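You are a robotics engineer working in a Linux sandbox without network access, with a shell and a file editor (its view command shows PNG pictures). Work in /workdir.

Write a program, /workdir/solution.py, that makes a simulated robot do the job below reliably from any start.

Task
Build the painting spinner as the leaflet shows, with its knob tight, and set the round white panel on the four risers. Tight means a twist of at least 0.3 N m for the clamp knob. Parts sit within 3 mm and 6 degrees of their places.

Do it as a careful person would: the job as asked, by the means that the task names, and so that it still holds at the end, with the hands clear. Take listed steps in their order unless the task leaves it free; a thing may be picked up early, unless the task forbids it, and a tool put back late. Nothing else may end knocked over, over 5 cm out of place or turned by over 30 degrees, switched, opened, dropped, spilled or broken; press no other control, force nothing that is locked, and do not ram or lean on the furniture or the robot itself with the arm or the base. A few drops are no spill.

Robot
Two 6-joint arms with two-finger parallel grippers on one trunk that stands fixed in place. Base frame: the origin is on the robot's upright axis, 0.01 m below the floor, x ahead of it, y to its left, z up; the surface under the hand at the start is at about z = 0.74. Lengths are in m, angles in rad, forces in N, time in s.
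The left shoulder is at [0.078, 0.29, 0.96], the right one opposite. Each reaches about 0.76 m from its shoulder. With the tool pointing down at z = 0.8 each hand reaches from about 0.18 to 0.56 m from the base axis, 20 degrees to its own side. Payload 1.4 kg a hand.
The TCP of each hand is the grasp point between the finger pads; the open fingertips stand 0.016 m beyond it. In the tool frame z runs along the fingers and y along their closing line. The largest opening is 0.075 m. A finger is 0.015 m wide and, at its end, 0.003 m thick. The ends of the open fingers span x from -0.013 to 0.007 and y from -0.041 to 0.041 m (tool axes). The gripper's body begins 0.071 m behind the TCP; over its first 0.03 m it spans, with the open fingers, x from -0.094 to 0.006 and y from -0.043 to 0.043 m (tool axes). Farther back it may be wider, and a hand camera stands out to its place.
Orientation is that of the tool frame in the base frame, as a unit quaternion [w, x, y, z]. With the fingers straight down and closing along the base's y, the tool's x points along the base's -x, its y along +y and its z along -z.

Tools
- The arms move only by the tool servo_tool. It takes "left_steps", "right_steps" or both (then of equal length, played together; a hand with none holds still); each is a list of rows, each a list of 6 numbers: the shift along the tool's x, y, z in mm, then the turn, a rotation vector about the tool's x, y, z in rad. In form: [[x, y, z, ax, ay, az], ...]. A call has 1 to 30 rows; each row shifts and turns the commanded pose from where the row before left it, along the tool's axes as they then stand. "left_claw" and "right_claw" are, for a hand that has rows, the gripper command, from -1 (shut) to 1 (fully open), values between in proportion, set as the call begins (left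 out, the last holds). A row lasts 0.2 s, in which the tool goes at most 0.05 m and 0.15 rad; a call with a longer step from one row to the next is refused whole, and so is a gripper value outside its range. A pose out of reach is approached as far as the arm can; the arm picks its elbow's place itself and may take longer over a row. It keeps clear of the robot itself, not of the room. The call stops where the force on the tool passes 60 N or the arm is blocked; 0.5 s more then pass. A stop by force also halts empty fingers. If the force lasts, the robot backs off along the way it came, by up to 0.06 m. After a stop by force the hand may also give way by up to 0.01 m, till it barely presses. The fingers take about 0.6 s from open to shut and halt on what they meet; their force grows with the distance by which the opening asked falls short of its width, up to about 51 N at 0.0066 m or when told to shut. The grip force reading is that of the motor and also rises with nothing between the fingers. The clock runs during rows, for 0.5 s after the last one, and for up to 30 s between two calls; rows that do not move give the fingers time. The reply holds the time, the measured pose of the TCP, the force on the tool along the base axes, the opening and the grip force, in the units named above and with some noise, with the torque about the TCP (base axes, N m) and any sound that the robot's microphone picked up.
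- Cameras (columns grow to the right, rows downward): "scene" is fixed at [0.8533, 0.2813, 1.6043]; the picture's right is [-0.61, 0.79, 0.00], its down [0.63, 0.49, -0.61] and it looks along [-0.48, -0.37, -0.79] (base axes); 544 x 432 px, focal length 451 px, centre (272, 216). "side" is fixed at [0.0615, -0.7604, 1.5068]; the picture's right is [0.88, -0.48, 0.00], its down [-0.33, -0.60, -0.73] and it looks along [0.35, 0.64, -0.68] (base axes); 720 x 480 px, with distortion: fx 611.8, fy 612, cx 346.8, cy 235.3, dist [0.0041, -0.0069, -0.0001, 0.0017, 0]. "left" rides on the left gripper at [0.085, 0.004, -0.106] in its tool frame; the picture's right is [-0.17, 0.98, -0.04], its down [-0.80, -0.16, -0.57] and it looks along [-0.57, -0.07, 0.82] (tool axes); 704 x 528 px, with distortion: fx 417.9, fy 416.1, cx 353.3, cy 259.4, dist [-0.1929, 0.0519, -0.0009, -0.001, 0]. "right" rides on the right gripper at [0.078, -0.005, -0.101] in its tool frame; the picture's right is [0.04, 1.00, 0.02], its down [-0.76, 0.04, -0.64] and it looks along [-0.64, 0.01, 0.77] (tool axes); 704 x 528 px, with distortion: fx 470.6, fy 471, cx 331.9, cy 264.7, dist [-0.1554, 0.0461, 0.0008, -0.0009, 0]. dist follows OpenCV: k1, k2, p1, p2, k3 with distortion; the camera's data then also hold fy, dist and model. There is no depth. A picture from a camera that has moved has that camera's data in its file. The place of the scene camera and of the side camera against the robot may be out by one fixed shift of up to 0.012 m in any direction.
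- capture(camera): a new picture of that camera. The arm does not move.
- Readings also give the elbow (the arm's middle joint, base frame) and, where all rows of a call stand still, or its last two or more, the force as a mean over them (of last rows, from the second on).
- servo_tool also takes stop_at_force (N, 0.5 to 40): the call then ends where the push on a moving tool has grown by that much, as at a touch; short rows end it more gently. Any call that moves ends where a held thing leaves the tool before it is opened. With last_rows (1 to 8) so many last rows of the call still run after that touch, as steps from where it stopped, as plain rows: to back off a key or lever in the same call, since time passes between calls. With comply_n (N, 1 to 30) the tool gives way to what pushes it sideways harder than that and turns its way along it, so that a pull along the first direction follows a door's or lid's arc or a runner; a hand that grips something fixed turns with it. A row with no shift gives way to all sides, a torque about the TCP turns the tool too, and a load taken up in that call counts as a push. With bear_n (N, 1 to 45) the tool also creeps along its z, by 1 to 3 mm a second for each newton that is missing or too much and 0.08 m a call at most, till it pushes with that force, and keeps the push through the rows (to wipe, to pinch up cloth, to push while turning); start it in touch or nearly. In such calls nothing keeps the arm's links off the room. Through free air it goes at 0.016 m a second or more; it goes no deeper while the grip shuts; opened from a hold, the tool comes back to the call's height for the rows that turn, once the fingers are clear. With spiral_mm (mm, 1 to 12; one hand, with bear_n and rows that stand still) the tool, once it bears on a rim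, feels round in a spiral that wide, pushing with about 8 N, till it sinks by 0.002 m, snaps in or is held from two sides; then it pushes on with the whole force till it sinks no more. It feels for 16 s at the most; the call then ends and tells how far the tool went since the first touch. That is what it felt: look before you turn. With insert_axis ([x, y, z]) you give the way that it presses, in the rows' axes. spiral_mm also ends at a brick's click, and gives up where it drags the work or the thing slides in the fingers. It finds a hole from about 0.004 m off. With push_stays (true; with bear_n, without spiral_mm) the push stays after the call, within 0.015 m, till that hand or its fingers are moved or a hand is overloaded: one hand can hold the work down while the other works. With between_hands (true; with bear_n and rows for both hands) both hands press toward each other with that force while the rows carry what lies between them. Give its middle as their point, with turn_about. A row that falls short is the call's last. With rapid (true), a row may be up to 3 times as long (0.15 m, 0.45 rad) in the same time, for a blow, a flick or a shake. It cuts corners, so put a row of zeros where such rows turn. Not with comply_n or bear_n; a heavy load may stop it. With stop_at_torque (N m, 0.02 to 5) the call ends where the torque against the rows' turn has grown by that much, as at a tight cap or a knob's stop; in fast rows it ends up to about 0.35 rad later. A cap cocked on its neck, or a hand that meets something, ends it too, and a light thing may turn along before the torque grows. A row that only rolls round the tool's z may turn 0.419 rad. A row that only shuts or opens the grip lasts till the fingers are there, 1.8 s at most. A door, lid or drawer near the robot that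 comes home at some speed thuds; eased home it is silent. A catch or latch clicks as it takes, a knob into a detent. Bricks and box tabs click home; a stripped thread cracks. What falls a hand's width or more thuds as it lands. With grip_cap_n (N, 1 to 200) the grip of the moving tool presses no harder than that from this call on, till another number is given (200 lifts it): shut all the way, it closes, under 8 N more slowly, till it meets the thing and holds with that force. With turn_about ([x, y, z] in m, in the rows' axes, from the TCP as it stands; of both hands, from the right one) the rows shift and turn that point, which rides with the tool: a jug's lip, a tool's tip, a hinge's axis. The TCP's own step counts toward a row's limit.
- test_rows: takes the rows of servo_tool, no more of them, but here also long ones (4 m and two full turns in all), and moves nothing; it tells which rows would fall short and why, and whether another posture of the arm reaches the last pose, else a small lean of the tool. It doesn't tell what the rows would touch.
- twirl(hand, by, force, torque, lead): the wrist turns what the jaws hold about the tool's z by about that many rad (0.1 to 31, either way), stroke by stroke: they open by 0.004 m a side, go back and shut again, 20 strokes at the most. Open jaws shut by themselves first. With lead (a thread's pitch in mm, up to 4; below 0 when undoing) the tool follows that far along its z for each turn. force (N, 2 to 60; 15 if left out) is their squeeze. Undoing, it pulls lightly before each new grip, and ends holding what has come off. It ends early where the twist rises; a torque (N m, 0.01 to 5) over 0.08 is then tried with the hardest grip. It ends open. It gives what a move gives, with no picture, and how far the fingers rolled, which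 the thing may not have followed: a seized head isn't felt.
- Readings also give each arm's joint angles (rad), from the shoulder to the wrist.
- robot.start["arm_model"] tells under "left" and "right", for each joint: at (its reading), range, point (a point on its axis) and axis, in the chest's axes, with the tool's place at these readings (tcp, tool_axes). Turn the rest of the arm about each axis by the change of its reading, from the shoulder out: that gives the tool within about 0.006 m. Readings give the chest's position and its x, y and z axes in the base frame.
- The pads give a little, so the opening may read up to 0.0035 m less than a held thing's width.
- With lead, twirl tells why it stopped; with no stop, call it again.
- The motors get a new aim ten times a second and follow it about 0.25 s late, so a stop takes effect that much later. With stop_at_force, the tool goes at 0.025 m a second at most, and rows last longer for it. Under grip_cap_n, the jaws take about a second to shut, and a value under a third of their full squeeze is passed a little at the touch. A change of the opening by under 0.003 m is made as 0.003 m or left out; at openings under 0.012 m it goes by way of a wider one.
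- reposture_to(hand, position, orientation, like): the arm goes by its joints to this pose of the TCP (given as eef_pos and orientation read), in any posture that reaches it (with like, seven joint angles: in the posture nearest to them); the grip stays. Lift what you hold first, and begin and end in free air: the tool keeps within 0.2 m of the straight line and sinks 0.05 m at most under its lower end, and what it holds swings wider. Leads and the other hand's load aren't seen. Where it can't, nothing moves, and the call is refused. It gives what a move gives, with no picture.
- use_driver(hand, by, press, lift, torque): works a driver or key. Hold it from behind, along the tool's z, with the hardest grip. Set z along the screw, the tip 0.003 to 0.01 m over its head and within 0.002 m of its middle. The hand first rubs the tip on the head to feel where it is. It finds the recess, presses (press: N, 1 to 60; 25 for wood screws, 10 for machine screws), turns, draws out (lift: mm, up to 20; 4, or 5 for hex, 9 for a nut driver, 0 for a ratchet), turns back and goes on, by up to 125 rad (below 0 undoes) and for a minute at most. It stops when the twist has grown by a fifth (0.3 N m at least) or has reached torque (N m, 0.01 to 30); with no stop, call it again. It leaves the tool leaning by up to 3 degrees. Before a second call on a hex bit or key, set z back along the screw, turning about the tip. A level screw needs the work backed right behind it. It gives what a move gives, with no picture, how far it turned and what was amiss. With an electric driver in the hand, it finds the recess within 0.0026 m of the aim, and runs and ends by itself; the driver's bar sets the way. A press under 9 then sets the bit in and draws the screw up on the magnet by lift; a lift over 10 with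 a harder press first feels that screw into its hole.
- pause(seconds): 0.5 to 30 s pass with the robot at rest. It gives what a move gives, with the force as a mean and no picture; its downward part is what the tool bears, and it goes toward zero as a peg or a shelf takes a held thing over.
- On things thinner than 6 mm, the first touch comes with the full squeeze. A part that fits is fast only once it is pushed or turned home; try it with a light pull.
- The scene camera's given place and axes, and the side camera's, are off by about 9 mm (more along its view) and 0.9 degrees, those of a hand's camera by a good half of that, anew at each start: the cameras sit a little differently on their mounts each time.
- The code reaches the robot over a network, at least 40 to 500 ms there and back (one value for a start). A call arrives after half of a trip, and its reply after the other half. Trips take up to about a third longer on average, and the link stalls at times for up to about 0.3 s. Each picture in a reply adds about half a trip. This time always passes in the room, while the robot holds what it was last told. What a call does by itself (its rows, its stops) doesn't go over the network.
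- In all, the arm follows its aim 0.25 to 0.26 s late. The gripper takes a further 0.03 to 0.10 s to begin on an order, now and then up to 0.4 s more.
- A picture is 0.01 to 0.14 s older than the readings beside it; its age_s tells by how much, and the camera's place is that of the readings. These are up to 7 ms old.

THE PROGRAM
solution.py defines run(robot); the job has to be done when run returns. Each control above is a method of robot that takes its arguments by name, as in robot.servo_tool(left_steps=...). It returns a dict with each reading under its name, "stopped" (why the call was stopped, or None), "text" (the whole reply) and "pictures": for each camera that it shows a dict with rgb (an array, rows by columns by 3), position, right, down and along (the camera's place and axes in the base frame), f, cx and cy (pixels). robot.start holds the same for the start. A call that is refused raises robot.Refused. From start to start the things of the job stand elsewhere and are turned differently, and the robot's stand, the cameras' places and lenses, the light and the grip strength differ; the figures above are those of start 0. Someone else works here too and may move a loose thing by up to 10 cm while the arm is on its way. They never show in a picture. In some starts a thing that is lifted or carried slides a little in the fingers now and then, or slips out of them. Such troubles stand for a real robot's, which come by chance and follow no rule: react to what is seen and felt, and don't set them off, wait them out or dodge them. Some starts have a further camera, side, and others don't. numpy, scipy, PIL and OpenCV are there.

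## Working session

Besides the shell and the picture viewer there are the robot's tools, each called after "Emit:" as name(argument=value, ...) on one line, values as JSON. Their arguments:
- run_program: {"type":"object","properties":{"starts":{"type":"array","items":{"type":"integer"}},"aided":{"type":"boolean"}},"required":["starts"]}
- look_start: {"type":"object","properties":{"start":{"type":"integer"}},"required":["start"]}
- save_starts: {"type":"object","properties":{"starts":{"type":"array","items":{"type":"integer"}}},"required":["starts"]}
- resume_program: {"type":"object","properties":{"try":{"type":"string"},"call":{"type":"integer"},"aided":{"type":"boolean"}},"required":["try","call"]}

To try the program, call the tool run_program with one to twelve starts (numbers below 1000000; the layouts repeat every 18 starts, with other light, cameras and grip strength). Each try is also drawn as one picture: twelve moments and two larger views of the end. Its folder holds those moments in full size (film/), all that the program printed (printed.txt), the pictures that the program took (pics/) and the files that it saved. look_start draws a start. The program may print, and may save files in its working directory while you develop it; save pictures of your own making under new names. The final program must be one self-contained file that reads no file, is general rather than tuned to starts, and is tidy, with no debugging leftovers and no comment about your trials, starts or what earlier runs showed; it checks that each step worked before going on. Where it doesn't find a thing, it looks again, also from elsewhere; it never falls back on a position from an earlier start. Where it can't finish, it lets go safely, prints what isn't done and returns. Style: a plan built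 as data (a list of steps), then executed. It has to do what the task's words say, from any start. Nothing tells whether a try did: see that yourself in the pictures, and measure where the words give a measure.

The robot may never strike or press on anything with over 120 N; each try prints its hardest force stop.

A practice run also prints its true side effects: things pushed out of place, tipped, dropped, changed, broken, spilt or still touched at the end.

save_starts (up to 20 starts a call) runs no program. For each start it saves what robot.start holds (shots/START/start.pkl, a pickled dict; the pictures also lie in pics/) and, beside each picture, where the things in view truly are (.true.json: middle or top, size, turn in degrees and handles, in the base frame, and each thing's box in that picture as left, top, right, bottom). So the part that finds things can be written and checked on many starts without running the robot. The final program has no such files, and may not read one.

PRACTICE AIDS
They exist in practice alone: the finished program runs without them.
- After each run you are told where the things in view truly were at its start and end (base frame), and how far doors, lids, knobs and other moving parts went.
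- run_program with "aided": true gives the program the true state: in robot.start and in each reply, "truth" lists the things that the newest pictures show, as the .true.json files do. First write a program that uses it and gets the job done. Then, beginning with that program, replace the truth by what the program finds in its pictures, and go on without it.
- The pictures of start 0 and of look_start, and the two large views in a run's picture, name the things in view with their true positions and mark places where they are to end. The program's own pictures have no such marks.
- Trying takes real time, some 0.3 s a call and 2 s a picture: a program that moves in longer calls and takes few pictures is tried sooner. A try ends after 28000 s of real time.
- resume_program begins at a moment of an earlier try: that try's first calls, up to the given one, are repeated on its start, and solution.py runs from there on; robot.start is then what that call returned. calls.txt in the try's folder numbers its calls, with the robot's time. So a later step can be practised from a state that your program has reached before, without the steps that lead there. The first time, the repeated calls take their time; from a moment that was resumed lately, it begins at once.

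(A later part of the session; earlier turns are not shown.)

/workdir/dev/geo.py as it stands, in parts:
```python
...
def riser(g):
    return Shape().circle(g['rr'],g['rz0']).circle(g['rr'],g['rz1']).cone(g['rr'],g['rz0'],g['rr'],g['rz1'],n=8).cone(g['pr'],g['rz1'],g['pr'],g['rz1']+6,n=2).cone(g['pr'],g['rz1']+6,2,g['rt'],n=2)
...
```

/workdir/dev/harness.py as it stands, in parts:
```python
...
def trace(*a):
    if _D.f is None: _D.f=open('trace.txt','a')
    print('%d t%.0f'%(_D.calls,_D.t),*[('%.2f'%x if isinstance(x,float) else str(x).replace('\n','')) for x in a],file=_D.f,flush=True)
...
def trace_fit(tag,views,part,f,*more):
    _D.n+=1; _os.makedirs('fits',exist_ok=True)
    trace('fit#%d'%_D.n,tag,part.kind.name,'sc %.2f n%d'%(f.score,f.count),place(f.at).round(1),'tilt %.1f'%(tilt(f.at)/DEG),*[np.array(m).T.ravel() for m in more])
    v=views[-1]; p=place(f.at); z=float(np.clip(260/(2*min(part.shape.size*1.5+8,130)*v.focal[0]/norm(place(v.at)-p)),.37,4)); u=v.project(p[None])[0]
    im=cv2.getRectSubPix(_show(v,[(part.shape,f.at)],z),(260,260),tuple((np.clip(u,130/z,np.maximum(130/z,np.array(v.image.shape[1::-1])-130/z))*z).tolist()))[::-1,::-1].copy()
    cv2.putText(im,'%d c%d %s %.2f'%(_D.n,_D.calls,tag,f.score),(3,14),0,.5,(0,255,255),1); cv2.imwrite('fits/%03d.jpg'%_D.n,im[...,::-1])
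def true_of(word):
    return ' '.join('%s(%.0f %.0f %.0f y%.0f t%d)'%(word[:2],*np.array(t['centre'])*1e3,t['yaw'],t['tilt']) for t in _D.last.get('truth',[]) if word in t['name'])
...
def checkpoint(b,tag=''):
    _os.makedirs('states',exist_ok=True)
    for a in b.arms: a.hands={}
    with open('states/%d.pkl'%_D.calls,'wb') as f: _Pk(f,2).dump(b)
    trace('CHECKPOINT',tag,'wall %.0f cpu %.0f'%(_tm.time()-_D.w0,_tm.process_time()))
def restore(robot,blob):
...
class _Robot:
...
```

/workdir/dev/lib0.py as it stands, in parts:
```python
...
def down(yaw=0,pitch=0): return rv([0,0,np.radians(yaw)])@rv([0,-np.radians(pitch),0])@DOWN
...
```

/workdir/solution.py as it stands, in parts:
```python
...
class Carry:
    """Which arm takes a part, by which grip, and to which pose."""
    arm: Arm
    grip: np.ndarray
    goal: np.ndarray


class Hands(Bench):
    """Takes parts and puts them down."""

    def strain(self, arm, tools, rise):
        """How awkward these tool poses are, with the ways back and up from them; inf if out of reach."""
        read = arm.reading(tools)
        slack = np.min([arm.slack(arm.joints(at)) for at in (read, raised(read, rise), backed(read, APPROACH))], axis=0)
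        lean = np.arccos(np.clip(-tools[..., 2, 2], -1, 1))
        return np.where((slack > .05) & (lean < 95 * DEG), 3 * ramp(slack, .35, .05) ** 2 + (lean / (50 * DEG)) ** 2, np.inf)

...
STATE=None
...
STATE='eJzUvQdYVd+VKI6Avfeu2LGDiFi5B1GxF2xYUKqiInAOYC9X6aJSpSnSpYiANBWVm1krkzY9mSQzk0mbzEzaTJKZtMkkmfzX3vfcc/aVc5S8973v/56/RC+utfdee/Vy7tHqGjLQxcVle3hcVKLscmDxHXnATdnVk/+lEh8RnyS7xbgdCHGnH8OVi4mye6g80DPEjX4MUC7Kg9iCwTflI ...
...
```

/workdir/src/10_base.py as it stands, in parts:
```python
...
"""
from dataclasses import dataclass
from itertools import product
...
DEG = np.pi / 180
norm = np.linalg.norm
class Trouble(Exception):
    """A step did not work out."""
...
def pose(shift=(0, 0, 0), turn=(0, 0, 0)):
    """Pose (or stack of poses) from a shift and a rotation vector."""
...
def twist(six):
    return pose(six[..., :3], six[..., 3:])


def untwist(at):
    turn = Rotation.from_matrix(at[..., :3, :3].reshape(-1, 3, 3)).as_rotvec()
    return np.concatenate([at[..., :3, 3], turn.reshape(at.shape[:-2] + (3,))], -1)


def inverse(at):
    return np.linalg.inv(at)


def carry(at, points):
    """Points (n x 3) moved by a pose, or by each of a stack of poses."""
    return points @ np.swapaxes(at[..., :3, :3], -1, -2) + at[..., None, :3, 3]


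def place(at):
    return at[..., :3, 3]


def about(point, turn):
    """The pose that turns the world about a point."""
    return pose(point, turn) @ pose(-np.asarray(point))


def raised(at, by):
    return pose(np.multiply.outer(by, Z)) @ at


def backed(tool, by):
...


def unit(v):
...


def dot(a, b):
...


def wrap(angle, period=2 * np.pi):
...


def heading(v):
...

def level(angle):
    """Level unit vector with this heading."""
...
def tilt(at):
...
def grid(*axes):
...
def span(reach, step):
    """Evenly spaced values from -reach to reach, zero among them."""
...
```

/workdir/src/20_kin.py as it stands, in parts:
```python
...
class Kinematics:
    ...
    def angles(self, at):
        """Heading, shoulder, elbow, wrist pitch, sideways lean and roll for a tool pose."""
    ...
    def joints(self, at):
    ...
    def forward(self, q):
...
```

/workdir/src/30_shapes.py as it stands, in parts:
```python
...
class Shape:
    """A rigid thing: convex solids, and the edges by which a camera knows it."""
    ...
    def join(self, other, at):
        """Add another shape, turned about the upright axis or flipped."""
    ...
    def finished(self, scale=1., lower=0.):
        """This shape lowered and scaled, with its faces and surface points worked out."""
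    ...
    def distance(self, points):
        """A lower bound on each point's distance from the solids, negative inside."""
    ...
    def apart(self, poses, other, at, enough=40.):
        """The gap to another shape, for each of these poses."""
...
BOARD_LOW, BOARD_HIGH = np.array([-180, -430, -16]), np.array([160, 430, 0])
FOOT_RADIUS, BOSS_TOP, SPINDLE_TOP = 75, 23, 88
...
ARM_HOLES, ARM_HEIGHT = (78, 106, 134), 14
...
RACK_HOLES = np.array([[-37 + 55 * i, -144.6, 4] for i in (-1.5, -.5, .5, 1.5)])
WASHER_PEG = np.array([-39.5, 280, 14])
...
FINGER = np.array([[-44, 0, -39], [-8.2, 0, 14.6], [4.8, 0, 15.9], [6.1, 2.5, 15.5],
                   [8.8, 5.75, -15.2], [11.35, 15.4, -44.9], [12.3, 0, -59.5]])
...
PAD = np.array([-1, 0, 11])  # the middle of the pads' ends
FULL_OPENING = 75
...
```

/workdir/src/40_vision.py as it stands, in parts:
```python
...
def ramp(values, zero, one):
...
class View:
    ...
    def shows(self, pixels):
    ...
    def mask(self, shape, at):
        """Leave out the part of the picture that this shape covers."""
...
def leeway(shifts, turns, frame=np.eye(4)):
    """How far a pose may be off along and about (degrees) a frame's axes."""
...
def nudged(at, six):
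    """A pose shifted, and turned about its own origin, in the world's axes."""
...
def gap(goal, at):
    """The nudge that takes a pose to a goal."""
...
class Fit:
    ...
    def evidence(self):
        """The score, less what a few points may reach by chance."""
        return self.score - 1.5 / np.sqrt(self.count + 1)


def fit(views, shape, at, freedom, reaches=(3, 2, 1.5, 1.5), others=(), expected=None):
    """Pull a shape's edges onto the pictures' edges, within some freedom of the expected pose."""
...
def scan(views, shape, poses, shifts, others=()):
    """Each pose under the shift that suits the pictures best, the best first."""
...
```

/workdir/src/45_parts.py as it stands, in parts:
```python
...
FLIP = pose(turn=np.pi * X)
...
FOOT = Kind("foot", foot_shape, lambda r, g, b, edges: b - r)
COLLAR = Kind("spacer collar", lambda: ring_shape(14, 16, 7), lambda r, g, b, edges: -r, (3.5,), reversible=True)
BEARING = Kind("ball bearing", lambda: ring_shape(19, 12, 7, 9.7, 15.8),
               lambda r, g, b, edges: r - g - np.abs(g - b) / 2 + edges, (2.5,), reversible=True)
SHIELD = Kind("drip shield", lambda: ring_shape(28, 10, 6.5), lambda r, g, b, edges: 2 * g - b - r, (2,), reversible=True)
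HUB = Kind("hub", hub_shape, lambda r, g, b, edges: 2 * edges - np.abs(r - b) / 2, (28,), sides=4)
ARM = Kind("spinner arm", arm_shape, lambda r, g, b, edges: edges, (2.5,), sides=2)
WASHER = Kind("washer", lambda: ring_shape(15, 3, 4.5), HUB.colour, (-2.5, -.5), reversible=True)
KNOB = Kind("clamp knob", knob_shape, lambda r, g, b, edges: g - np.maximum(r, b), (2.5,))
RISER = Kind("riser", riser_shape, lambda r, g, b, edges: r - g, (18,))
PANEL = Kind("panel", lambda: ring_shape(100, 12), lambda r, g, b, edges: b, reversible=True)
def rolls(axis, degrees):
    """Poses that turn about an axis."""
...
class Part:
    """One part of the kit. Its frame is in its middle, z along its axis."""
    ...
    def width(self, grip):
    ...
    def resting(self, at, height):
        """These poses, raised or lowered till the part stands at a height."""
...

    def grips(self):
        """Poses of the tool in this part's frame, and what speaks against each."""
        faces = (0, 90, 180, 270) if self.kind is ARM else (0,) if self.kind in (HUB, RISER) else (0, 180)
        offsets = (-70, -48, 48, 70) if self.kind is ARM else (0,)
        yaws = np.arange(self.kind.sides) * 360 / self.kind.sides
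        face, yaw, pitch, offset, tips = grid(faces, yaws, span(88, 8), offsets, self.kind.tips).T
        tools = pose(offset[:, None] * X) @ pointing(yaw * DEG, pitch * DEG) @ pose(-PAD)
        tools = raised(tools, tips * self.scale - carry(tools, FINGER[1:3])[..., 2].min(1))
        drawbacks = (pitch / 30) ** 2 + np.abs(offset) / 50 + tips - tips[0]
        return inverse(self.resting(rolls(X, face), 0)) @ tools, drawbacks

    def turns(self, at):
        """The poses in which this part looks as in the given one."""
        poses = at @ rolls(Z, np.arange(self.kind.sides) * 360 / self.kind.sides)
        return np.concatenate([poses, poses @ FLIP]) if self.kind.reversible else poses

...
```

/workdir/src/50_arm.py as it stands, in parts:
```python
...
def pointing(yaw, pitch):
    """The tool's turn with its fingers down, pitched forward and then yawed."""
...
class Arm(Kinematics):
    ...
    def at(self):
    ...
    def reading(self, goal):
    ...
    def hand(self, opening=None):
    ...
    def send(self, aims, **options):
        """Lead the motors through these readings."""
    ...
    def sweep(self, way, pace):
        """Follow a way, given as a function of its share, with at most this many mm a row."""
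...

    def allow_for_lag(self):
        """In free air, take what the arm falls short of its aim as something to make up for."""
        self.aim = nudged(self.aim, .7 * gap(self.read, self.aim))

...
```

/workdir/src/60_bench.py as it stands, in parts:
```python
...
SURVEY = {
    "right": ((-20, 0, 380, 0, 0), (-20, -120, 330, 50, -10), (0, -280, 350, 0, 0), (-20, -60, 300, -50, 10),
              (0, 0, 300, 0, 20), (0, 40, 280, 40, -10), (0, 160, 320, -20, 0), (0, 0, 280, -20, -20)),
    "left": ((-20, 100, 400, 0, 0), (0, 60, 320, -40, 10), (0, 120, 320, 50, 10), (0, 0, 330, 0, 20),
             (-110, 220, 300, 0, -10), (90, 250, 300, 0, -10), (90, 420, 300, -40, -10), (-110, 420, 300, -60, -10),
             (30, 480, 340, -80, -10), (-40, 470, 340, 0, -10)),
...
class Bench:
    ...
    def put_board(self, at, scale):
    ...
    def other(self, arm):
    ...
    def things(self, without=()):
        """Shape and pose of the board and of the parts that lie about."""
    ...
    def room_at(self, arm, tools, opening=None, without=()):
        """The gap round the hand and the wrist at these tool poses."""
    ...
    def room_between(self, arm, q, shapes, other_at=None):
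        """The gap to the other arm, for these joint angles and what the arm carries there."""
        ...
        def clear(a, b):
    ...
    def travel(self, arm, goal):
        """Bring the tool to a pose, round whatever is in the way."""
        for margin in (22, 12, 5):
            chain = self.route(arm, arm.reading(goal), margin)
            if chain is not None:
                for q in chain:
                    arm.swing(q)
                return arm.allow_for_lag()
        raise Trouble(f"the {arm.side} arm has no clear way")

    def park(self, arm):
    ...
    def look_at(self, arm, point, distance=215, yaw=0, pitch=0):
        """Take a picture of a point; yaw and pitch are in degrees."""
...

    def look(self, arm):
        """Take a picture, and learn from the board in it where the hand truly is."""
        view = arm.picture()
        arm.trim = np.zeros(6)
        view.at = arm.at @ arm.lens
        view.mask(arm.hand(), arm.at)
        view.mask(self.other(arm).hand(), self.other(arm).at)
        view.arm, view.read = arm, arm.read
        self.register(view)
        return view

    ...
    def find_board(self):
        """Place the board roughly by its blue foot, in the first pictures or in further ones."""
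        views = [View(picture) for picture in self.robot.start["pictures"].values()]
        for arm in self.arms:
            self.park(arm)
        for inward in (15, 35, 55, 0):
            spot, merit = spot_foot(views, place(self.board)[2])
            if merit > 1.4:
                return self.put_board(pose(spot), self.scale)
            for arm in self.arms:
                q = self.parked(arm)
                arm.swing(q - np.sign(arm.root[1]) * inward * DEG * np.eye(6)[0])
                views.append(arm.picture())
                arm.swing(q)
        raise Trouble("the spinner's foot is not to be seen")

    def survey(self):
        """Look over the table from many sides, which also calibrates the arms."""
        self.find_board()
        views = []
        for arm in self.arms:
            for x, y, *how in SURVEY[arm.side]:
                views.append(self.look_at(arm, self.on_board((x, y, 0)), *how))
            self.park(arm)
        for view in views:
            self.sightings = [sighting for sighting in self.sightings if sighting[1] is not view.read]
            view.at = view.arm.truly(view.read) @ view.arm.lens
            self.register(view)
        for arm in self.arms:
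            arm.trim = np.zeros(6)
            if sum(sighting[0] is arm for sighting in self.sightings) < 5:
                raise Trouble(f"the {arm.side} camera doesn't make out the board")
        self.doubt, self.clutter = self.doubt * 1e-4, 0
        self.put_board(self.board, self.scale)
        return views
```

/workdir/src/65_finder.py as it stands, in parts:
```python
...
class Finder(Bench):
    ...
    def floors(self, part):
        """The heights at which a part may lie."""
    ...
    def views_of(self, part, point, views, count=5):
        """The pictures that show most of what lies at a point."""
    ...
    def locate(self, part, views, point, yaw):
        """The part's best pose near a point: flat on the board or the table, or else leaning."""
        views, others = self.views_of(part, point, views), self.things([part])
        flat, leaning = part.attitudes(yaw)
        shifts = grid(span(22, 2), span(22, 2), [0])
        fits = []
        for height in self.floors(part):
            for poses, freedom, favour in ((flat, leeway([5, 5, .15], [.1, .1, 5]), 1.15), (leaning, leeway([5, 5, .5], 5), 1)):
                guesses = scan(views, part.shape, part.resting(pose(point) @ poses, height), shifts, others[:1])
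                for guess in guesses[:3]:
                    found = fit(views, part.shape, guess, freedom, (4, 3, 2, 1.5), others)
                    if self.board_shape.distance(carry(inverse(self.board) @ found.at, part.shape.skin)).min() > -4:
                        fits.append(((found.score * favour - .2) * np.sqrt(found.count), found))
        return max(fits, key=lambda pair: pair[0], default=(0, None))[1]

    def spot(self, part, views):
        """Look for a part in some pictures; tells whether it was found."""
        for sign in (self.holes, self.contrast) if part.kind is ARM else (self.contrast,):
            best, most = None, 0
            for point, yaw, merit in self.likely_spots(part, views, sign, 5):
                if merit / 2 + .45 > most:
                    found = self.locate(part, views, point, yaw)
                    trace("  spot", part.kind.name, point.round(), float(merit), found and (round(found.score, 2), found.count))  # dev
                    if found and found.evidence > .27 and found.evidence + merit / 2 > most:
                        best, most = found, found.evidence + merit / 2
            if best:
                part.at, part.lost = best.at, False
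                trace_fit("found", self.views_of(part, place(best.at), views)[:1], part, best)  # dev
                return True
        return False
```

```bash
cd /workdir && python - <<'E'
s=open('src/40_vision.py').read()
s=s.replace("return self.score - 1.5 / np.sqrt","return self.score - 2.5 / np.sqrt")
open('src/40_vision.py','w').write(s)

s=open('src/45_parts.py').read()
a=s.index("    def grips(self):"); b=s.index("    def turns(")
s=s[:a]+'''    def lies_flat(self):
        return tilt(self.at) < 5 * DEG or tilt(self.at) > 175 * DEG and (self.kind.reversible or self.kind is ARM)

    def grips(self):
        """Poses of the tool in this part's frame, those in a row alike but for a turn; and what speaks against each row."""
        faces = (0, 90, 180, 270) if self.kind is ARM else (0,) if self.kind in (HUB, RISER) else (0, 180)
        offsets = (-70, -48, 48, 70) if self.kind is ARM else (0,)
        face, pitch, offset, tips = grid(faces, span(88, 8), offsets, self.kind.tips).T
        tools = pose(offset[:, None] * X) @ pointing(0 * pitch, pitch * DEG) @ pose(-PAD)
        tools = raised(tools, tips * self.scale - carry(tools, FINGER[1:3])[..., 2].min(1))
        tools = inverse(self.resting(rolls(X, face), 0)) @ tools
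        turns = rolls(Z, np.arange(self.kind.sides) * 360 / self.kind.sides)
        return turns @ tools[:, None], (pitch / 40) ** 2 + np.abs(offset) / 100 + tips - tips[0]

'''+s[b:]
open('src/45_parts.py','w').write(s)

s=open('src/50_arm.py').read()
a=s.index("    def allow_for_lag"); 
s=s[:a]+'''    def allow_for_lag(self, shares=.7):
        """In free air, take what the arm falls short of its aim as something to make up for."""
        self.aim = nudged(self.aim, shares * gap(self.read, self.aim))

    def swing(self, goal):
        """Go to these joint angles."""
        start = self.joints(self.aim)
        self.sweep(lambda share: self.forward(start + share * (goal - start)), 42)

    def push(self, goal, pace=6):
        """Go straight toward a pose, where something may be in the way."""
        start, step = self.aim, gap(self.reading(goal), self.aim)
        self.sweep(lambda share: nudged(start, share * step), pace)

    def glide(self, goal, pace=15):
        """Go straight to a pose through free air."""
        self.push(goal, pace)
        if norm(place(goal) - place(self.at)) > 14:
            self.push(self.at)
            raise Trouble(f"the {self.side} hand met something")
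        self.allow_for_lag()

    def settle(self, goal, tolerance=.7, upright=.6):
        """Come closely to a pose; a miss in height counts less."""
        for _ in range(6):
            miss = gap(goal, self.at)
            if norm(miss[:3] * [1, 1, upright]) < tolerance and norm(miss[3:]) < (tolerance + .3) * DEG:
                break
            self.glide(goal)
            if norm(self.force) > 25:
                raise Trouble(f"the {self.side} hand met something")

    def circle(self, start, middle, angle):
        """Turn from a pose about an upright axis."""
        self.sweep(lambda share: self.reading(about(middle, share * angle * Z) @ start), 20)

    def height_over(self, goal):
        return self.at[2, 3] - goal[2, 3]

    def sink(self, goal, height, step=5):
        """Lower the tool to a height over a pose, or till it bears on something; tells whether it got there."""
        aim, unloaded = self.height_over(goal) + self.aim[2, 3] - self.read[2, 3], min(self.force[2], 3)
        while self.height_over(goal) > height:
            lag = self.height_over(goal) - aim
            if lag > 9 or lag > 4 and self.force[2] - unloaded > 7:
                return False
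            aim -= np.clip(self.height_over(goal) - height + 1, 2.5, step)
            self.push(raised(goal, aim))
            trace("  sink", aim, gap(self.at, goal)[:3], self.force)  # dev
        return True

    def wiggle(self, middle, radius, angle=0.):
        """Feel round in widening circles, turning to and fro about a point."""
        phases = np.linspace(0, 4 * np.pi, 17)[1:, None]
        shifts = radius * np.sqrt(phases / phases[-1]) * level(phases[:, 0])
        aims = pose(shifts) @ about(middle, angle * np.sin(1.5 * phases) * Z) @ self.aim
        self.send(np.concatenate([aims, self.aim[None]]))

    def open(self, opening):
        """Set the fingers to an opening; 0 grips."""
        claw = float(np.clip(2 * opening / FULL_OPENING - 1, -1, 1))
        if opening == 0 or abs(min(opening, FULL_OPENING) - self.opening) > 2:
            self.send(np.array([self.aim] * 3), **{f"{self.side}_claw": claw})

    def holds(self, part, grip):
        return -4 < self.opening - part.width(grip) < 2 and self.opening > .6

    @property
    def load_at(self):
        return self.at @ inverse(self.grip)
'''
open('src/50_arm.py','w').write(s)

s=open('src/60_bench.py').read()
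s=s.replace('''        """Bring the tool to a pose, round whatever is in the way."""
''','''        """Bring the tool to a pose, round whatever is in the way."""
        if arm.slack(arm.joints(arm.reading(goal))) < 0:
            raise Trouble(f"the {arm.side} arm doesn't reach there")
''')
s=s.replace('''    def look(self, arm):
        """Take a picture, and learn from the board in it where the hand truly is."""''','''    def look(self, arm, at_load=False):
        """Take a picture, and learn from the board in it where the hand truly is."""''')
s=s.replace('''        view.arm, view.read = arm, arm.read
''','''        if arm.load and not at_load:
            view.mask(arm.load.shape, arm.load_at)
        view.arm, view.read = arm, arm.read
''')
s=s.replace('''    def survey(self):
        """Look over the table from many sides, which also calibrates the arms."""
        self.find_board()
        views = []
        for arm in self.arms:
            for x, y, *how in SURVEY[arm.side]:
                views.append(self.look_at(arm, self.on_board((x, y, 0)), *how))
            self.park(arm)
''','''    def look_round(self):
        """Pictures of the whole table from many sides."""
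        views = []
        for arm in self.arms:
            self.park(self.other(arm))
            for x, y, *how in SURVEY[arm.side]:
                views.append(self.look_at(arm, self.on_board((x, y, 0)), *how))
        return views

    def nearer_arm(self, point):
        return min(self.arms, key=lambda arm: norm(point - arm.root) + 1000 * (arm.load is not None))

    def look_from_sides(self, point, distance, pitch=0):
        """Pictures of a point from three sides."""
        arm = self.nearer_arm(point)
        self.park(self.other(arm))
        arm.open(FULL_OPENING)
        return [self.look_at(arm, point, distance, yaw, pitch) for yaw in (-40, 0, 40)]

    def survey(self):
        """Look over the table, and calibrate the arms by that."""
        self.find_board()
        views = self.look_round()
''')
open('src/60_bench.py','w').write(s)

s=open('src/65_finder.py').read()
s=s.replace("found.evidence > .27","found.evidence > .22")
s=s.replace('''        for height in self.floors(part):
''','''        on_foot = any(other.kind is FOOT and not other.lost and norm(point - place(other.at)) < FOOT_RADIUS for other in self.parts)
        for height in [self.board[2, 3] + 13] if on_foot else self.floors(part):
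''')
s+='''
    def confirm(self, part, views, guess, reach=6):
        """See whether a part lies about where it is expected, and note exactly where; tells whether it does."""
        views, others = self.views_of(part, place(guess), views), self.things([part])
        if not views:
            return False
        start = scan(views, part.shape, [guess], grid(span(reach, 1), span(reach, 1), [0]), others)[0]
        slant = .1 if abs(guess[2, 2]) > .995 else .5
        found = fit(views, part.shape, start, leeway([3, 3, .1], [slant, slant, 3]), (4, 3, 2, 1.5), others)
        trace_fit("confirm", views[:1], part, found, gap(found.at, guess))  # dev
        if found.score - 1 / np.sqrt(found.count + 1) < (.2 if part.kind is HUB else .25):
            return False
        part.at, part.lost = found.at, False
        return True

    def search(self, part):
        """Look for a part round where it was last, and then everywhere."""
        part.lost = True
        if part.at is not None:
            point = np.r_[place(part.at)[:2], self.floors(part)[0]]
            if self.spot(part, self.look_from_sides(point, 260 + part.shape.size)):
                return
        if not self.spot(part, self.look_round()):
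            raise Trouble(f"the {part.kind.name} is not to be seen")

    def take_stock(self):
        """Find the board and all parts of the kit; those that come in holders are sought there first."""
        views = self.survey()
        homes = [(FOOT, 0 * Z), *((RISER, hole) for hole in RACK_HOLES), (WASHER, WASHER_PEG)]
        self.parts = [Part(kind, self.scale) for kind, _ in homes]
        for part, (_, home) in zip(self.parts, homes):
            self.confirm(part, views, self.board @ pose(self.scale * home + part.height / 2 * Z))
        self.parts += [Part(kind, self.scale) for kind in (PANEL, KNOB, SHIELD, BEARING, ARM, ARM, HUB, COLLAR)]
        for part in sorted(self.parts, key=lambda part: part.kind is WASHER):
            if part.lost:
                self.spot(part, views)
'''
open('src/65_finder.py','w').write(s)
E
cat > src/70_hands.py <<'E'


# ---------------------------------------------------------------- handling

APPROACH = 45  # length of the straight way to and from a grip
SPREADS = (20, 9)  # by how much the fingers open beyond a part's width, with room and without
EASY = 4  # the cost up to which a plan isn't worth improving


def cheapest(costs, extra, limit=40):
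    """Index and total of the cheapest entry, where each has an extra cost that is dear to work out."""
    best, least = None, np.inf
    for flat in np.argsort(costs, axis=None)[:limit]:
        index = np.unravel_index(flat, costs.shape)
        if costs[index] >= least - .2:
            break
        total = costs[index] + extra(*index)
        if total < least:
            best, least = index, total
    return best, least


@dataclass
class Carry:
    """Which arm takes a part, by which grip, and to which pose."""
    cost: float = np.inf
    part: Part = None
    arm: Arm = None
    grip: np.ndarray = None
    goal: np.ndarray = None

    def __lt__(self, other):
        return self.cost < other.cost

    def __bool__(self):
        return bool(self.cost < np.inf)


class Hands(Finder):
    """Takes parts and puts them down."""

    unrest = 0.  # by how much costs are shaken, so that another try goes another way
    random = np.random.default_rng(0)

    # ---- planning

    def strain(self, arm, tools, rise, most_lean=62 * DEG):
        """How awkward these tool poses are, with the ways back and up from them; inf if out of reach."""
        lean = np.pi - tilt(tools)
        costs, near = np.full(lean.shape, np.inf), lean < most_lean
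        near[near] = arm.slack(arm.joints(tools[near])) > -.09
        if near.any():
            read = arm.reading(tools[near])
            slack = np.min([arm.slack(arm.joints(at)) for at in (read, raised(read, rise), backed(read, APPROACH))], axis=0)
            costs[near] = np.where(slack > .05, 3 * ramp(slack, .35, .05) ** 2 + (lean[near] / (50 * DEG)) ** 2, np.inf)
        return costs + self.unrest * self.random.random(costs.shape)

    def squeeze(self, arm, part, at, grip):
        """How tight it is round the open hand at a grip (inf if it doesn't fit), and how far it may open."""
        tools = np.concatenate([raised(at @ grip, [3, 13, 28]), backed(raised(at @ grip, 3), [20, APPROACH])])
        options = []
        for penalty, spread in enumerate(SPREADS):
            opening = min(part.width(grip) + spread, FULL_OPENING)
            gaps = self.room_at(arm, tools, opening, [part])
            cost = 2 * penalty + 1.5 * ramp(gaps[0], 4.5, 2) + 4 * ramp(gaps[1:].min(), 12, 2) ** 2
            options.append((cost if gaps.min() > 2 else np.inf, opening))
            if options[-1][0] < 2 or gaps.min() < -4:
                break
        return min(options)

    def takings(self, part, at=None):
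        """For each arm that can take a part: the arm, its grips and their costs."""
        if at is None and self.holder(part):
            return [(self.holder(part), self.holder(part).grip[None], np.zeros(1))]
        at, (grips, drawbacks), found = part.at if at is None else at, part.grips(), []
        for arm in self.arms:
            costs = drawbacks[:, None] + self.strain(arm, at @ grips, 25) + 4 * np.abs((at @ grips)[..., 2, 1])
            choices = [(row, *cheapest(cost, lambda i: self.squeeze(arm, part, at, row[i])[0])) for row, cost in zip(grips, costs)]
            choices = [(row[index], cost) for row, index, cost in choices if index]
            if choices:
                found.append((arm, *map(np.array, zip(*choices))))
        return found

    def plan(self, part, takings, goals, rise, clear_of=()):
        """The easiest way to lower a part to one of some goals; goals(arm, grips) gives their poses and costs."""
        best = Carry()
        for arm, grips, costs in takings:
            poses, extra = goals(arm, grips)
            poses = np.broadcast_to(poses, (len(poses), *grips.shape))

            def tightness(i, j):
                if any(part.shape.apart(poses[i, j][None], *thing)[0] < 12 for thing in clear_of):
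                    return np.inf
                return self.squeeze(arm, part, poses[i, j], grips[j])[0]

            index, cost = cheapest(costs + extra + self.strain(arm, poses @ grips, rise), tightness, 80)
            if cost < best.cost:
                best = Carry(cost, part, arm, grips[index[1]], poses[index])
        return best

    def plan_to(self, part, seats, rise, takings=None, costs=0.):
        takings = self.takings(part) if takings is None else takings
        return self.plan(part, takings, lambda *_: (seats[:, None], np.reshape(costs, (-1, 1))), rise)

    def free_spots(self, part):
        """Clear spots on the board, those in easy reach of both arms first."""
        spots = carry(self.board, self.scale * grid(np.arange(-135, 120, 15), np.arange(-60, 390, 15), [0]))
        room = np.min([shape.distance(carry(inverse(at), spots + 8 * Z)) for shape, at in self.things([part])[1:]]
                      + [norm(spots - self.on_board(WASHER_PEG), axis=1) - 15], axis=0) - min(part.shape.size, 30)
        reach = np.max([norm((spots - arm.root)[:, :2], axis=1) for arm in self.arms], axis=0)
        chosen = []
        for i in np.argsort(reach + 4 * (45 - room).clip(0) + 2 * (320 - spots[:, 0]).clip(0)):
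            if room[i] > 15 and all(norm(spots[i] - other) > 50 for other in chosen):
                chosen.append(spots[i])
        return chosen[:10]

    def plan_aside(self, part, onward=lambda at: 0.):
        """The easiest way to stand a part on a clear spot; onward(pose) tells what it costs to go on from there."""
        def goals(arm, grips):
            yaw, pitch = grid(heading(spot - arm.root) + span(105, 15) * DEG, span(56, 8) * DEG).T
            poses = pointing(yaw, pitch)[:, None] @ inverse(grips)
            poses[..., :3, 3] = spot
            lean = np.minimum(tilt(poses), np.pi - tilt(poses)) if two_faced else tilt(poses)
            corners = carry(inverse(self.board) @ poses, part.shape.corners) / self.scale
            on_board = ((corners > BOARD_LOW - 15) & (corners < BOARD_HIGH + 15))[..., :2].all((-1, -2))
            return part.resting(poses, spot[2]), np.where(on_board, lean / (5 * DEG), np.inf)

        two_faced = part.kind.reversible or part.kind is ARM
        best, takings = Carry(), self.takings(part)
        for tried, spot in enumerate(self.free_spots(part)):
            plan = self.plan(part, takings, goals, 25, self.things([part])[1:])
            if plan < best:
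                flat = pose(spot + part.height / 2 * Z, heading(plan.goal[:3, 0]) * Z)
                plan.cost += onward(flat @ FLIP if two_faced and plan.goal[2, 2] < 0 else flat)
                best = min(best, plan)
            if best and tried >= 2:
                break
        return best

    # ---- doing

    def holder(self, part):
        return next((arm for arm in self.arms if arm.load is part), None)

    def look_at_load(self, arm):
        """See how the part sits in the fingers. Its size tells its distance poorly, so that counts only after a slip."""
        part = arm.load
        if not arm.holds(part, arm.grip):
            raise Trouble(f"the {part.kind.name} is not between the fingers")
        view = self.look(arm, at_load=True)
        expected, freedom = arm.load_at, leeway([2, .4, 2], [.7, 3, .7], arm.at)
        slips = about(place(arm.at @ pose(PAD)), np.outer(span(24, 4) * DEG, arm.at[:3, 1])) @ expected
        slipped = scan([view], part.shape, slips, grid(span(12, 1), [0], span(12, 1)) @ arm.at[:3, :3].T)[0]
        found, rival = (fit([view], part.shape, guess, freedom, (6, 4, 3, 2, 1.5)) for guess in (expected, slipped))
        found = rival if rival.score > found.score + .1 else found
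        trace_fit("held", [view], part, found, arm.at[:3, :3].T @ gap(found.at, expected).reshape(2, 3).T * [1, 1 / DEG], rival.score)  # dev
        if found.score > .3:
            change, ray = gap(found.at, expected)[:3], unit(place(expected) - place(view.at))
            along = ray * dot(change, ray)
            arm.grip = inverse(pose(-.8 * along * ramp(norm(change), 7, 3)) @ found.at) @ arm.at
        view.mask(part.shape, arm.load_at)
        return view

    def reach_for(self, part, arm, grip):
        """Bring the open fingers round a part, after a last look at it."""
        opening = self.squeeze(arm, part, part.at, grip)[1]
        self.park(self.other(arm))
        arm.open(max(opening, 50))
        self.travel(arm, backed(part.at @ grip, APPROACH))
        self.refresh(part, self.look(arm))
        arm.open(opening)
        arm.glide(backed(part.at @ grip, 25))
        arm.glide(raised(part.at @ grip, 3))
        arm.settle(part.at @ grip, 1)

    def refresh(self, part, view):
        if not self.confirm(part, [view], part.at):
            part.lost = True
            raise Trouble(f"the {part.kind.name} is not where it was")

    def take(self, plan, lift=25):
        """Grip a part and lift it, unless it is in the hand already."""
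        part, arm, grip = plan.part, plan.arm, plan.grip
        trace("take", part.kind.name, arm.side, plan.cost, "lean", 180 - tilt(part.at @ grip) / DEG, 180 - tilt(plan.goal @ grip) / DEG)  # dev
        if arm.load is part:
            return
        self.reach_for(part, arm, grip)
        arm.open(0)
        trace("gripped", arm.opening, part.width(grip), gap(part.at @ grip, arm.at))  # dev
        arm.load, arm.grip = part, grip @ twist(untwist(inverse(part.at @ grip) @ arm.at) * [1, 0, 1, 0, 1, 0])
        if not arm.holds(part, grip):
            raise Trouble(f"the fingers missed the {part.kind.name}")
        arm.glide(raised(arm.at, lift), 8)
        self.look_at_load(arm)

    def let_go(self, arm, rise=35):
        """Ease off, open the fingers and lift the hand clear."""
        part, tool = arm.load, arm.at
        part.at, arm.load = arm.load_at, None
        if norm(place(arm.aim) - place(arm.read)) > 3:
            arm.push(tool)
        arm.open(self.squeeze(arm, part, part.at, arm.grip)[1])
        arm.glide(raised(tool, rise))

    def set_aside(self, plan):
        """Stand a part on the board, and see how it has come to lie."""
        part, arm = plan.part, plan.arm
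        self.take(plan, self.lift_for(part))
        tool = plan.goal @ plan.grip
        self.park(self.other(arm))
        self.travel(arm, raised(tool, 25))
        self.look_at_load(arm)
        tool = part.resting(tool @ inverse(arm.grip), self.board[2, 3]) @ arm.grip
        arm.glide(raised(tool, 7))
        arm.sink(tool, 1)
        self.let_go(arm)
        flat = pose(place(part.at), heading(part.at[:3, 0]) * Z) @ (FLIP if part.at[2, 2] < 0 else np.eye(4))
        if abs(part.at[2, 2]) < .97 or not self.confirm(part, [self.look(arm)], part.resting(flat, self.board[2, 3])):
            self.search(part)

    def lift_for(self, part):
        """How far a part has to be lifted straight to come free."""
        return 25 if part.at[2, 3] < self.board[2, 3] + 35 else 45

    def withdraw(self, arm):
        """Lift the hand out of whatever is round it, and park the arm."""
        if arm.load or self.room_at(arm, arm.at[None])[0] < 20:
            ways = np.concatenate([raised(arm.at, [75, 50]), backed(arm.at, [50]), raised(arm.at, [25])])
            room = np.minimum(self.room_at(arm, ways), 10) + 100 * np.minimum(arm.slack(arm.joints(arm.reading(ways))), .02) / .02
            if room.max() > 90:
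                arm.glide(ways[room.argmax()])
        self.park(arm)
E
cat > src/80_build.py <<'E'


# ---------------------------------------------------------------- building

@dataclass
class Seat:
    """Where a part goes, at the kit's full size."""
    kind: Kind
    height: float  # of its middle over the board
    rim: float  # how far above that it first meets its spindle, stud or hole
    give: float = 0  # how far that gives way under a light push
    short: float = 0  # how far above its seat it is let go, to keep the fingers clear


SEATS = {seat.kind: seat for seat in (
    Seat(COLLAR, 31, 65), Seat(BEARING, 45, 49), Seat(SHIELD, 56, 37), Seat(HUB, 92, 27), Seat(ARM, 106, 24),
    Seat(WASHER, 114.5, 10, short=3), Seat(KNOB, 124.5, 7.5), Seat(RISER, 127.5, 11, give=7), Seat(PANEL, 145, 14))}
FEELING = np.vstack([[0 * Z], 1.8 * level(np.arange(5) * 144 * DEG), 3.4 * level(np.arange(7) * 720 / 7 * DEG)])
TIGHT, AIMED_TWIST = .4, .55  # N m on the knob: the least that is accepted, and what is aimed at
PANEL_BITE = 16  # how far the tool's grasp point lies inside the panel's rim


class Builder(Hands):
    """The steps of the leaflet."""

    knob_turned = knob_twist = 0.

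    # ---- the spinner

    def all_of(self, kind, fitted=None):
        return [part for part in self.parts if part.kind is kind and fitted in (None, part.fitted)]

    def stack(self):
        """The foot with all that is fitted to it."""
        return [part for part in self.parts if part.fitted or part.kind is FOOT]

    def rotor(self):
        return [part for part in self.parts if part.fitted and part.kind in (HUB, ARM, RISER)]

    def on_axis(self, height):
        """The pose on the spindle's axis at this height, turned with the hub."""
        yaw = heading(self.all_of(HUB)[0].at[:3, 0]) if self.rotor() else 0.
        return pose([*place(self.all_of(FOOT)[0].at)[:2], self.board[2, 3] + height * self.scale], yaw * Z)

    def note_turn(self, angle):
        turn = about(place(self.on_axis(0)), angle * Z)
        for part in self.rotor():
            part.at = turn @ part.at
        return turn

    def sight_spinner(self, views):
        """Note how the rotor has turned; gives the move from where the spinner was believed to where it shows."""
        parts = self.rotor() or self.stack()
        frame, shape = self.on_axis(106 if self.rotor() else 50), Shape()
        for part in parts:
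            shape.join(part.shape, inverse(frame) @ part.at)
        shape, others = shape.finished(), self.things(parts)
        turns = span(90 if len(parts) == 2 else 45, 1.5) if self.rotor() else [0]
        guesses = [frame, scan(views, shape, frame @ rolls(Z, turns), grid(span(3, 1.5), span(3, 1.5), [0]), others)[0]]
        found = max((fit(views, shape, guess, leeway([.5, .5, .1], [.1, .1, 4]), (6, 4, 3, 2, 1.5), others) for guess in guesses),
                    key=lambda result: result.evidence)
        change = gap(found.at, frame)
        trace("spinner", found.score, found.count, change * [1, 1, 1, 57, 57, 57], true_of("hub"))  # dev
        if found.evidence < .15 or norm(change[:3]) > 5:
            raise Trouble("the spinner is not as expected")
        return pose(change[:3] * [1, 1, 0]) @ self.note_turn(change[5] if self.rotor() else 0)

    def find_spinner(self):
        """Look whether the foot has moved on the board and how the rotor stands."""
        foot, stack = self.all_of(FOOT)[0], self.stack()
        before, self.foot_shift = foot.at, None
        self.put_board(self.board, self.scale)
        views = self.look_from_sides(place(self.board if before is None else before), 340)
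        if foot.lost or not self.confirm(foot, views, before, 20):
            for part in stack:
                part.lost = True
            try:
                if not self.spot(foot, views):
                    raise Trouble("the spinner's foot is not to be seen")
            finally:
                for part in stack:
                    part.lost = part.at is None
        for part in stack:
            if part is not foot:
                part.at = pose((place(foot.at) - place(before)) * [1, 1, 0]) @ part.at
        shift = place(inverse(self.board) @ foot.at) * [1, 1, 0] / self.scale
        trace("foot", shift)  # dev
        self.foot_shift = pose(shift * (norm(shift) > 1))
        self.put_board(self.board, self.scale)
        self.sight_spinner(views)

    def refresh(self, part, view):
        if part.fitted:
            self.sight_spinner([view])
        else:
            super().refresh(part, view)

    def plan_spin(self, angle):
        """How to turn the rotor: by the knob, or before that is on, by an arm or the hub."""
        handle = (self.all_of(KNOB, True) or self.all_of(ARM, True) or self.all_of(HUB))[0]
        grips, drawbacks = handle.grips()
        grips, drawbacks = grips.reshape(-1, 4, 4), np.repeat(drawbacks, grips.shape[1])
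        poses = about(place(self.on_axis(0)), np.linspace(0, angle, 4)[:, None] * Z) @ handle.at
        plans = [Carry()]
        for arm in self.arms:
            index, cost = cheapest(drawbacks + self.strain(arm, poses[:, None] @ grips, 35).max(0),
                                   lambda i: self.squeeze(arm, handle, handle.at, grips[i])[0])
            if index and not arm.load:
                plans.append(Carry(cost, handle, arm, grips[index], poses[-1]))
        return min(plans)

    def spin(self, angle):
        plan = self.plan_spin(angle)
        arm, handle = plan.arm, plan.part
        trace("spin", angle / DEG, arm.side, plan.cost)  # dev
        self.reach_for(handle, arm, plan.grip)
        arm.open(0)
        arm.circle(arm.at, place(self.on_axis(0)), angle)
        self.note_turn(angle)
        arm.open(handle.width(plan.grip) + SPREADS[0])
        arm.glide(raised(arm.at, 35))
        self.sight_spinner([self.look(arm)])

    def with_best_turn(self, planner, angles):
        """A plan; first the rotor is turned, where that makes it much easier."""
        best, turn = planner(), 0
        least = best.cost - 1.5
        for angle in np.array(angles) * DEG if self.rotor() else ():
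            if best.cost > EASY:
                self.note_turn(angle)
                plan = planner()
                self.note_turn(-angle)
                if plan.cost < least and self.plan_spin(angle):
                    best, turn, least = plan, angle, plan.cost
        if not turn:
            return best
        self.spin(turn)
        return planner()

    # ---- fitting a part

    def places(self, part):
        """The poses in which a part would sit right, and what speaks against each."""
        seat = self.on_axis(SEATS[part.kind].height)
        if part.kind is HUB:
            turns = np.arange(0, 360, 10)
            best = heading(place(seat) - self.nearer_arm(place(seat)).root) / DEG + 45
            return seat @ rolls(Z, turns), np.abs(wrap(turns - best, 90)) / 20
        if part.kind is ARM:
            lower = self.all_of(ARM, True)
            return (lower[0].at @ rolls(Z, (90, 270)) @ FLIP if lower else seat @ rolls(Z, (0, 90, 180, 270))), 0.
        if part.kind is RISER:
            holes = [hole for hole in seat @ rolls(Z, (0, 90, 180, 270)) @ pose(ARM_HOLES[1] * self.scale * X)
                     if all(norm(place(hole) - place(riser.at)) > 30 for riser in self.all_of(RISER, True))]
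            return np.concatenate([part.turns(hole) for hole in holes]), 0.
        return part.turns(seat), 0.

    def plan_fitting(self, part, at=None):
        if part.kind is KNOB:
            return self.plan(part, self.takings(part, at), self.stroke_starts, 30)
        seats, costs = self.places(part)
        return self.plan_to(part, seats, SEATS[part.kind].rim + 20, self.takings(part, at), costs)

    def next_part(self, kind):
        """The loose part of this kind to fit next: the one in the hand, or an arm that lies the right way up."""
        parts = self.all_of(kind, False)
        for part in self.all_of(FOOT) + parts:
            if part.lost:
                self.find_spinner() if part.kind is FOOT else self.search(part)
        return max(parts, key=lambda part: 3 * bool(self.holder(part)) + part.at[2, 2] * (1 if len(parts) > 1 else -1))

    def fetch(self, kind):
        """A plan that takes a part to its seat; a part that lies awkwardly is first stood where it is easy to take."""
        for _ in range(4):
            part = self.next_part(kind)
            parts = self.all_of(RISER, False) if kind is RISER and not self.holder(part) else [part]

            def planner():
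                return min(self.plan_fitting(each) for each in parts if kind is RISER or self.holder(each) or each.lies_flat())

            if kind is RISER:
                plan = self.with_best_turn(planner, (-30, 30, -60, 60, -90, 90, -15, 15, -45, 45))
                if plan:
                    return plan
                break
            plan = planner() if self.holder(part) or part.lies_flat() else Carry()
            detour = Carry()
            if plan.cost > EASY + 1:
                detour = self.plan_aside(part, lambda at: self.plan_fitting(part, at).cost)
                trace("fetch", kind.name, plan.cost, detour.cost)  # dev
            if detour.cost + 1 < plan.cost:
                self.set_aside(detour)
            elif plan:
                return plan
            else:
                self.make_way(part)
        raise Trouble(f"there is no way to bring the {kind.name} to its place")

    def make_way(self, part):
        """Where a part can't be brought to its seat: move its neighbour, turn it over or turn the hub."""
        if not self.takings(part):
            loose = [other for other in self.parts if other is not part and other.kind.tips
                     and not (other.fitted or other.lost or other.kind is RISER)]
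            neighbour = min(loose, key=lambda other: other.shape.apart(other.at[None], part.shape, part.at, 200.)[0], default=None)
            plan = neighbour and self.plan_aside(neighbour)
            if plan:
                return self.set_aside(plan)
        elif part.kind is ARM:
            if dot(part.at[:3, 2], self.places(part)[0][0, :3, 2]) < .7:
                return self.turn_over(part)
            if self.with_best_turn(lambda: self.plan_aside(part, lambda at: self.plan_fitting(part, at).cost), (-25, 25, -45, 45)):
                return None
        raise Trouble(f"there is no way to take the {part.kind.name}")

    def insert(self, arm, goal):
        """Lower the held part onto its spindle or into its hole, feeling round where it doesn't go in at once."""
        part = arm.load
        seat = SEATS[part.kind]
        rim = (seat.rim - 7 * (part.kind is ARM and goal[2, 2] < 0)) * self.scale
        entered = rim - seat.give - 4.2
        self.park(self.other(arm))
        self.travel(arm, raised(goal @ arm.grip, rim + 20))
        for offset in FEELING:
            before = self.on_axis(0)
            seen = pose(offset) @ self.sight_spinner([self.look_at_load(arm)]) @ goal
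            goal, tool = self.on_axis(0) @ inverse(before) @ goal, seen @ arm.grip
            arm.glide(raised(tool, rim + 9))
            arm.glide(raised(tool, rim + 4))
            arm.settle(raised(tool, rim + 3), .7, .2)
            trace("hover", gap(arm.at, tool)[:3], rim, true_of(part.kind.name.split()[-1]))  # dev
            if not arm.sink(tool, entered):
                trace("blocked", gap(arm.at, tool)[:3], true_of(part.kind.name.split()[-1]), true_of("hub"))  # dev
                arm.wiggle(place(seen), 3.5)
            if arm.height_over(tool) < entered + 1:
                break
            arm.glide(raised(tool, rim + 20))
        else:
            raise Trouble(f"the {part.kind.name} doesn't go in")
        for _ in range(2):
            if arm.sink(tool, seat.short + 1.5, 14) or arm.height_over(tool) < seat.short + 3:
                break
            arm.wiggle(place(seen), 2.5, 3 * DEG)
        self.let_go(arm, max(rim + 15, 35))
        return goal

    def check_seated(self, arm, part, seat):
        """See that a part that was let go sits in its place; a part that sits elsewhere counts as loose again."""
        part.at, part.fitted, views = seat, True, [self.look(arm)]
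        for thorough in (False, True):
            if thorough:
                views = self.look_from_sides(place(part.at), 230 + part.shape.size, 10)
            with suppress(Trouble):
                self.sight_spinner(views)
            others = self.things([part])
            high = scan(views, part.shape, [part.at], np.outer(np.arange(0, SEATS[part.kind].rim + 2), Z), others)[0]
            found = max((fit(views, part.shape, guess, leeway([.3, .3, 1], [1, 1, .5]), (4, 3, 2, 1.5), others)
                         for guess in (part.at, high)), key=lambda result: result.score)
            miss = gap(found.at, part.at)
            trace_fit("seated", views, part, found, miss * [1, 1, 1, 57, 57, 57], [true_of(part.kind.name.split()[-1])])  # dev
            if found.score > .3 and norm(miss[:2]) < 2.5 and abs(miss[2]) < 2.5 and norm(miss[3:5]) < 5 * DEG:
                return
        part.at, part.fitted, part.lost = found.at, False, found.score < .3
        raise Trouble(f"the {part.kind.name} doesn't sit in its place")

    def fit_part(self, kind):
        plan = self.fetch(kind)
        self.take(plan, self.lift_for(plan.part))
        self.check_seated(plan.arm, plan.part, self.insert(plan.arm, plan.goal))

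    # ---- the knob

    def stroke_starts(self, arm, grips):
        """The knob's poses on the stud, the cheaper the farther each grip can turn it from there."""
        poses = self.on_axis(SEATS[KNOB].height) @ rolls(Z, -np.arange(36) * 10)
        free = np.isfinite(self.strain(arm, poses[:, None] @ grips, 8))
        steps = np.cumprod([np.roll(free, -i, 0) for i in range(22)], 0).sum(0)
        return poses[:, None], np.where(steps > 6, 80 / np.maximum(steps, 1) - 80 / 22, np.inf)

    def plan_brace(self, arm, tool):
        """Where the other hand's fingers keep the cross from turning along, and how far the knob then turns in a stroke."""
        helper, hub = self.other(arm), self.on_axis(104)
        tools = about(place(hub), -np.arange(23)[:, None] * 10 * DEG * Z) @ tool
        q = arm.joints(arm.reading(tools))
        free = (arm.slack(arm.joints(arm.reading(raised(tools, 8)))) > .04) & (arm.slack(q) > .04)
        spoke, yaw, pitch = grid(heading(hub[:3, 0]) + np.arange(4) * 90 * DEG, span(90, 15) * DEG, np.arange(30, 75, 10) * DEG).T
        ahead = level(spoke - 90 * DEG)
        tips = place(hub) + 128 * self.scale * level(spoke) + 29 * ahead
        braces = pose(tips) @ pointing(heading(tips - helper.root) + yaw, pitch) @ pose(-PAD)
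        costs = self.strain(helper, braces, 40, 80 * DEG) / 3 + 3 * np.abs(dot(braces[:, :3, 2], ahead) + .2)

        def steps(i):
            if self.room_at(helper, raised(braces[i], [0, 20, 40]), 0).min() < 4:
                return 0
            return np.cumprod(free & (self.room_between(arm, q, [(arm.hand(45), tools)], braces[i]) > 20)).sum()

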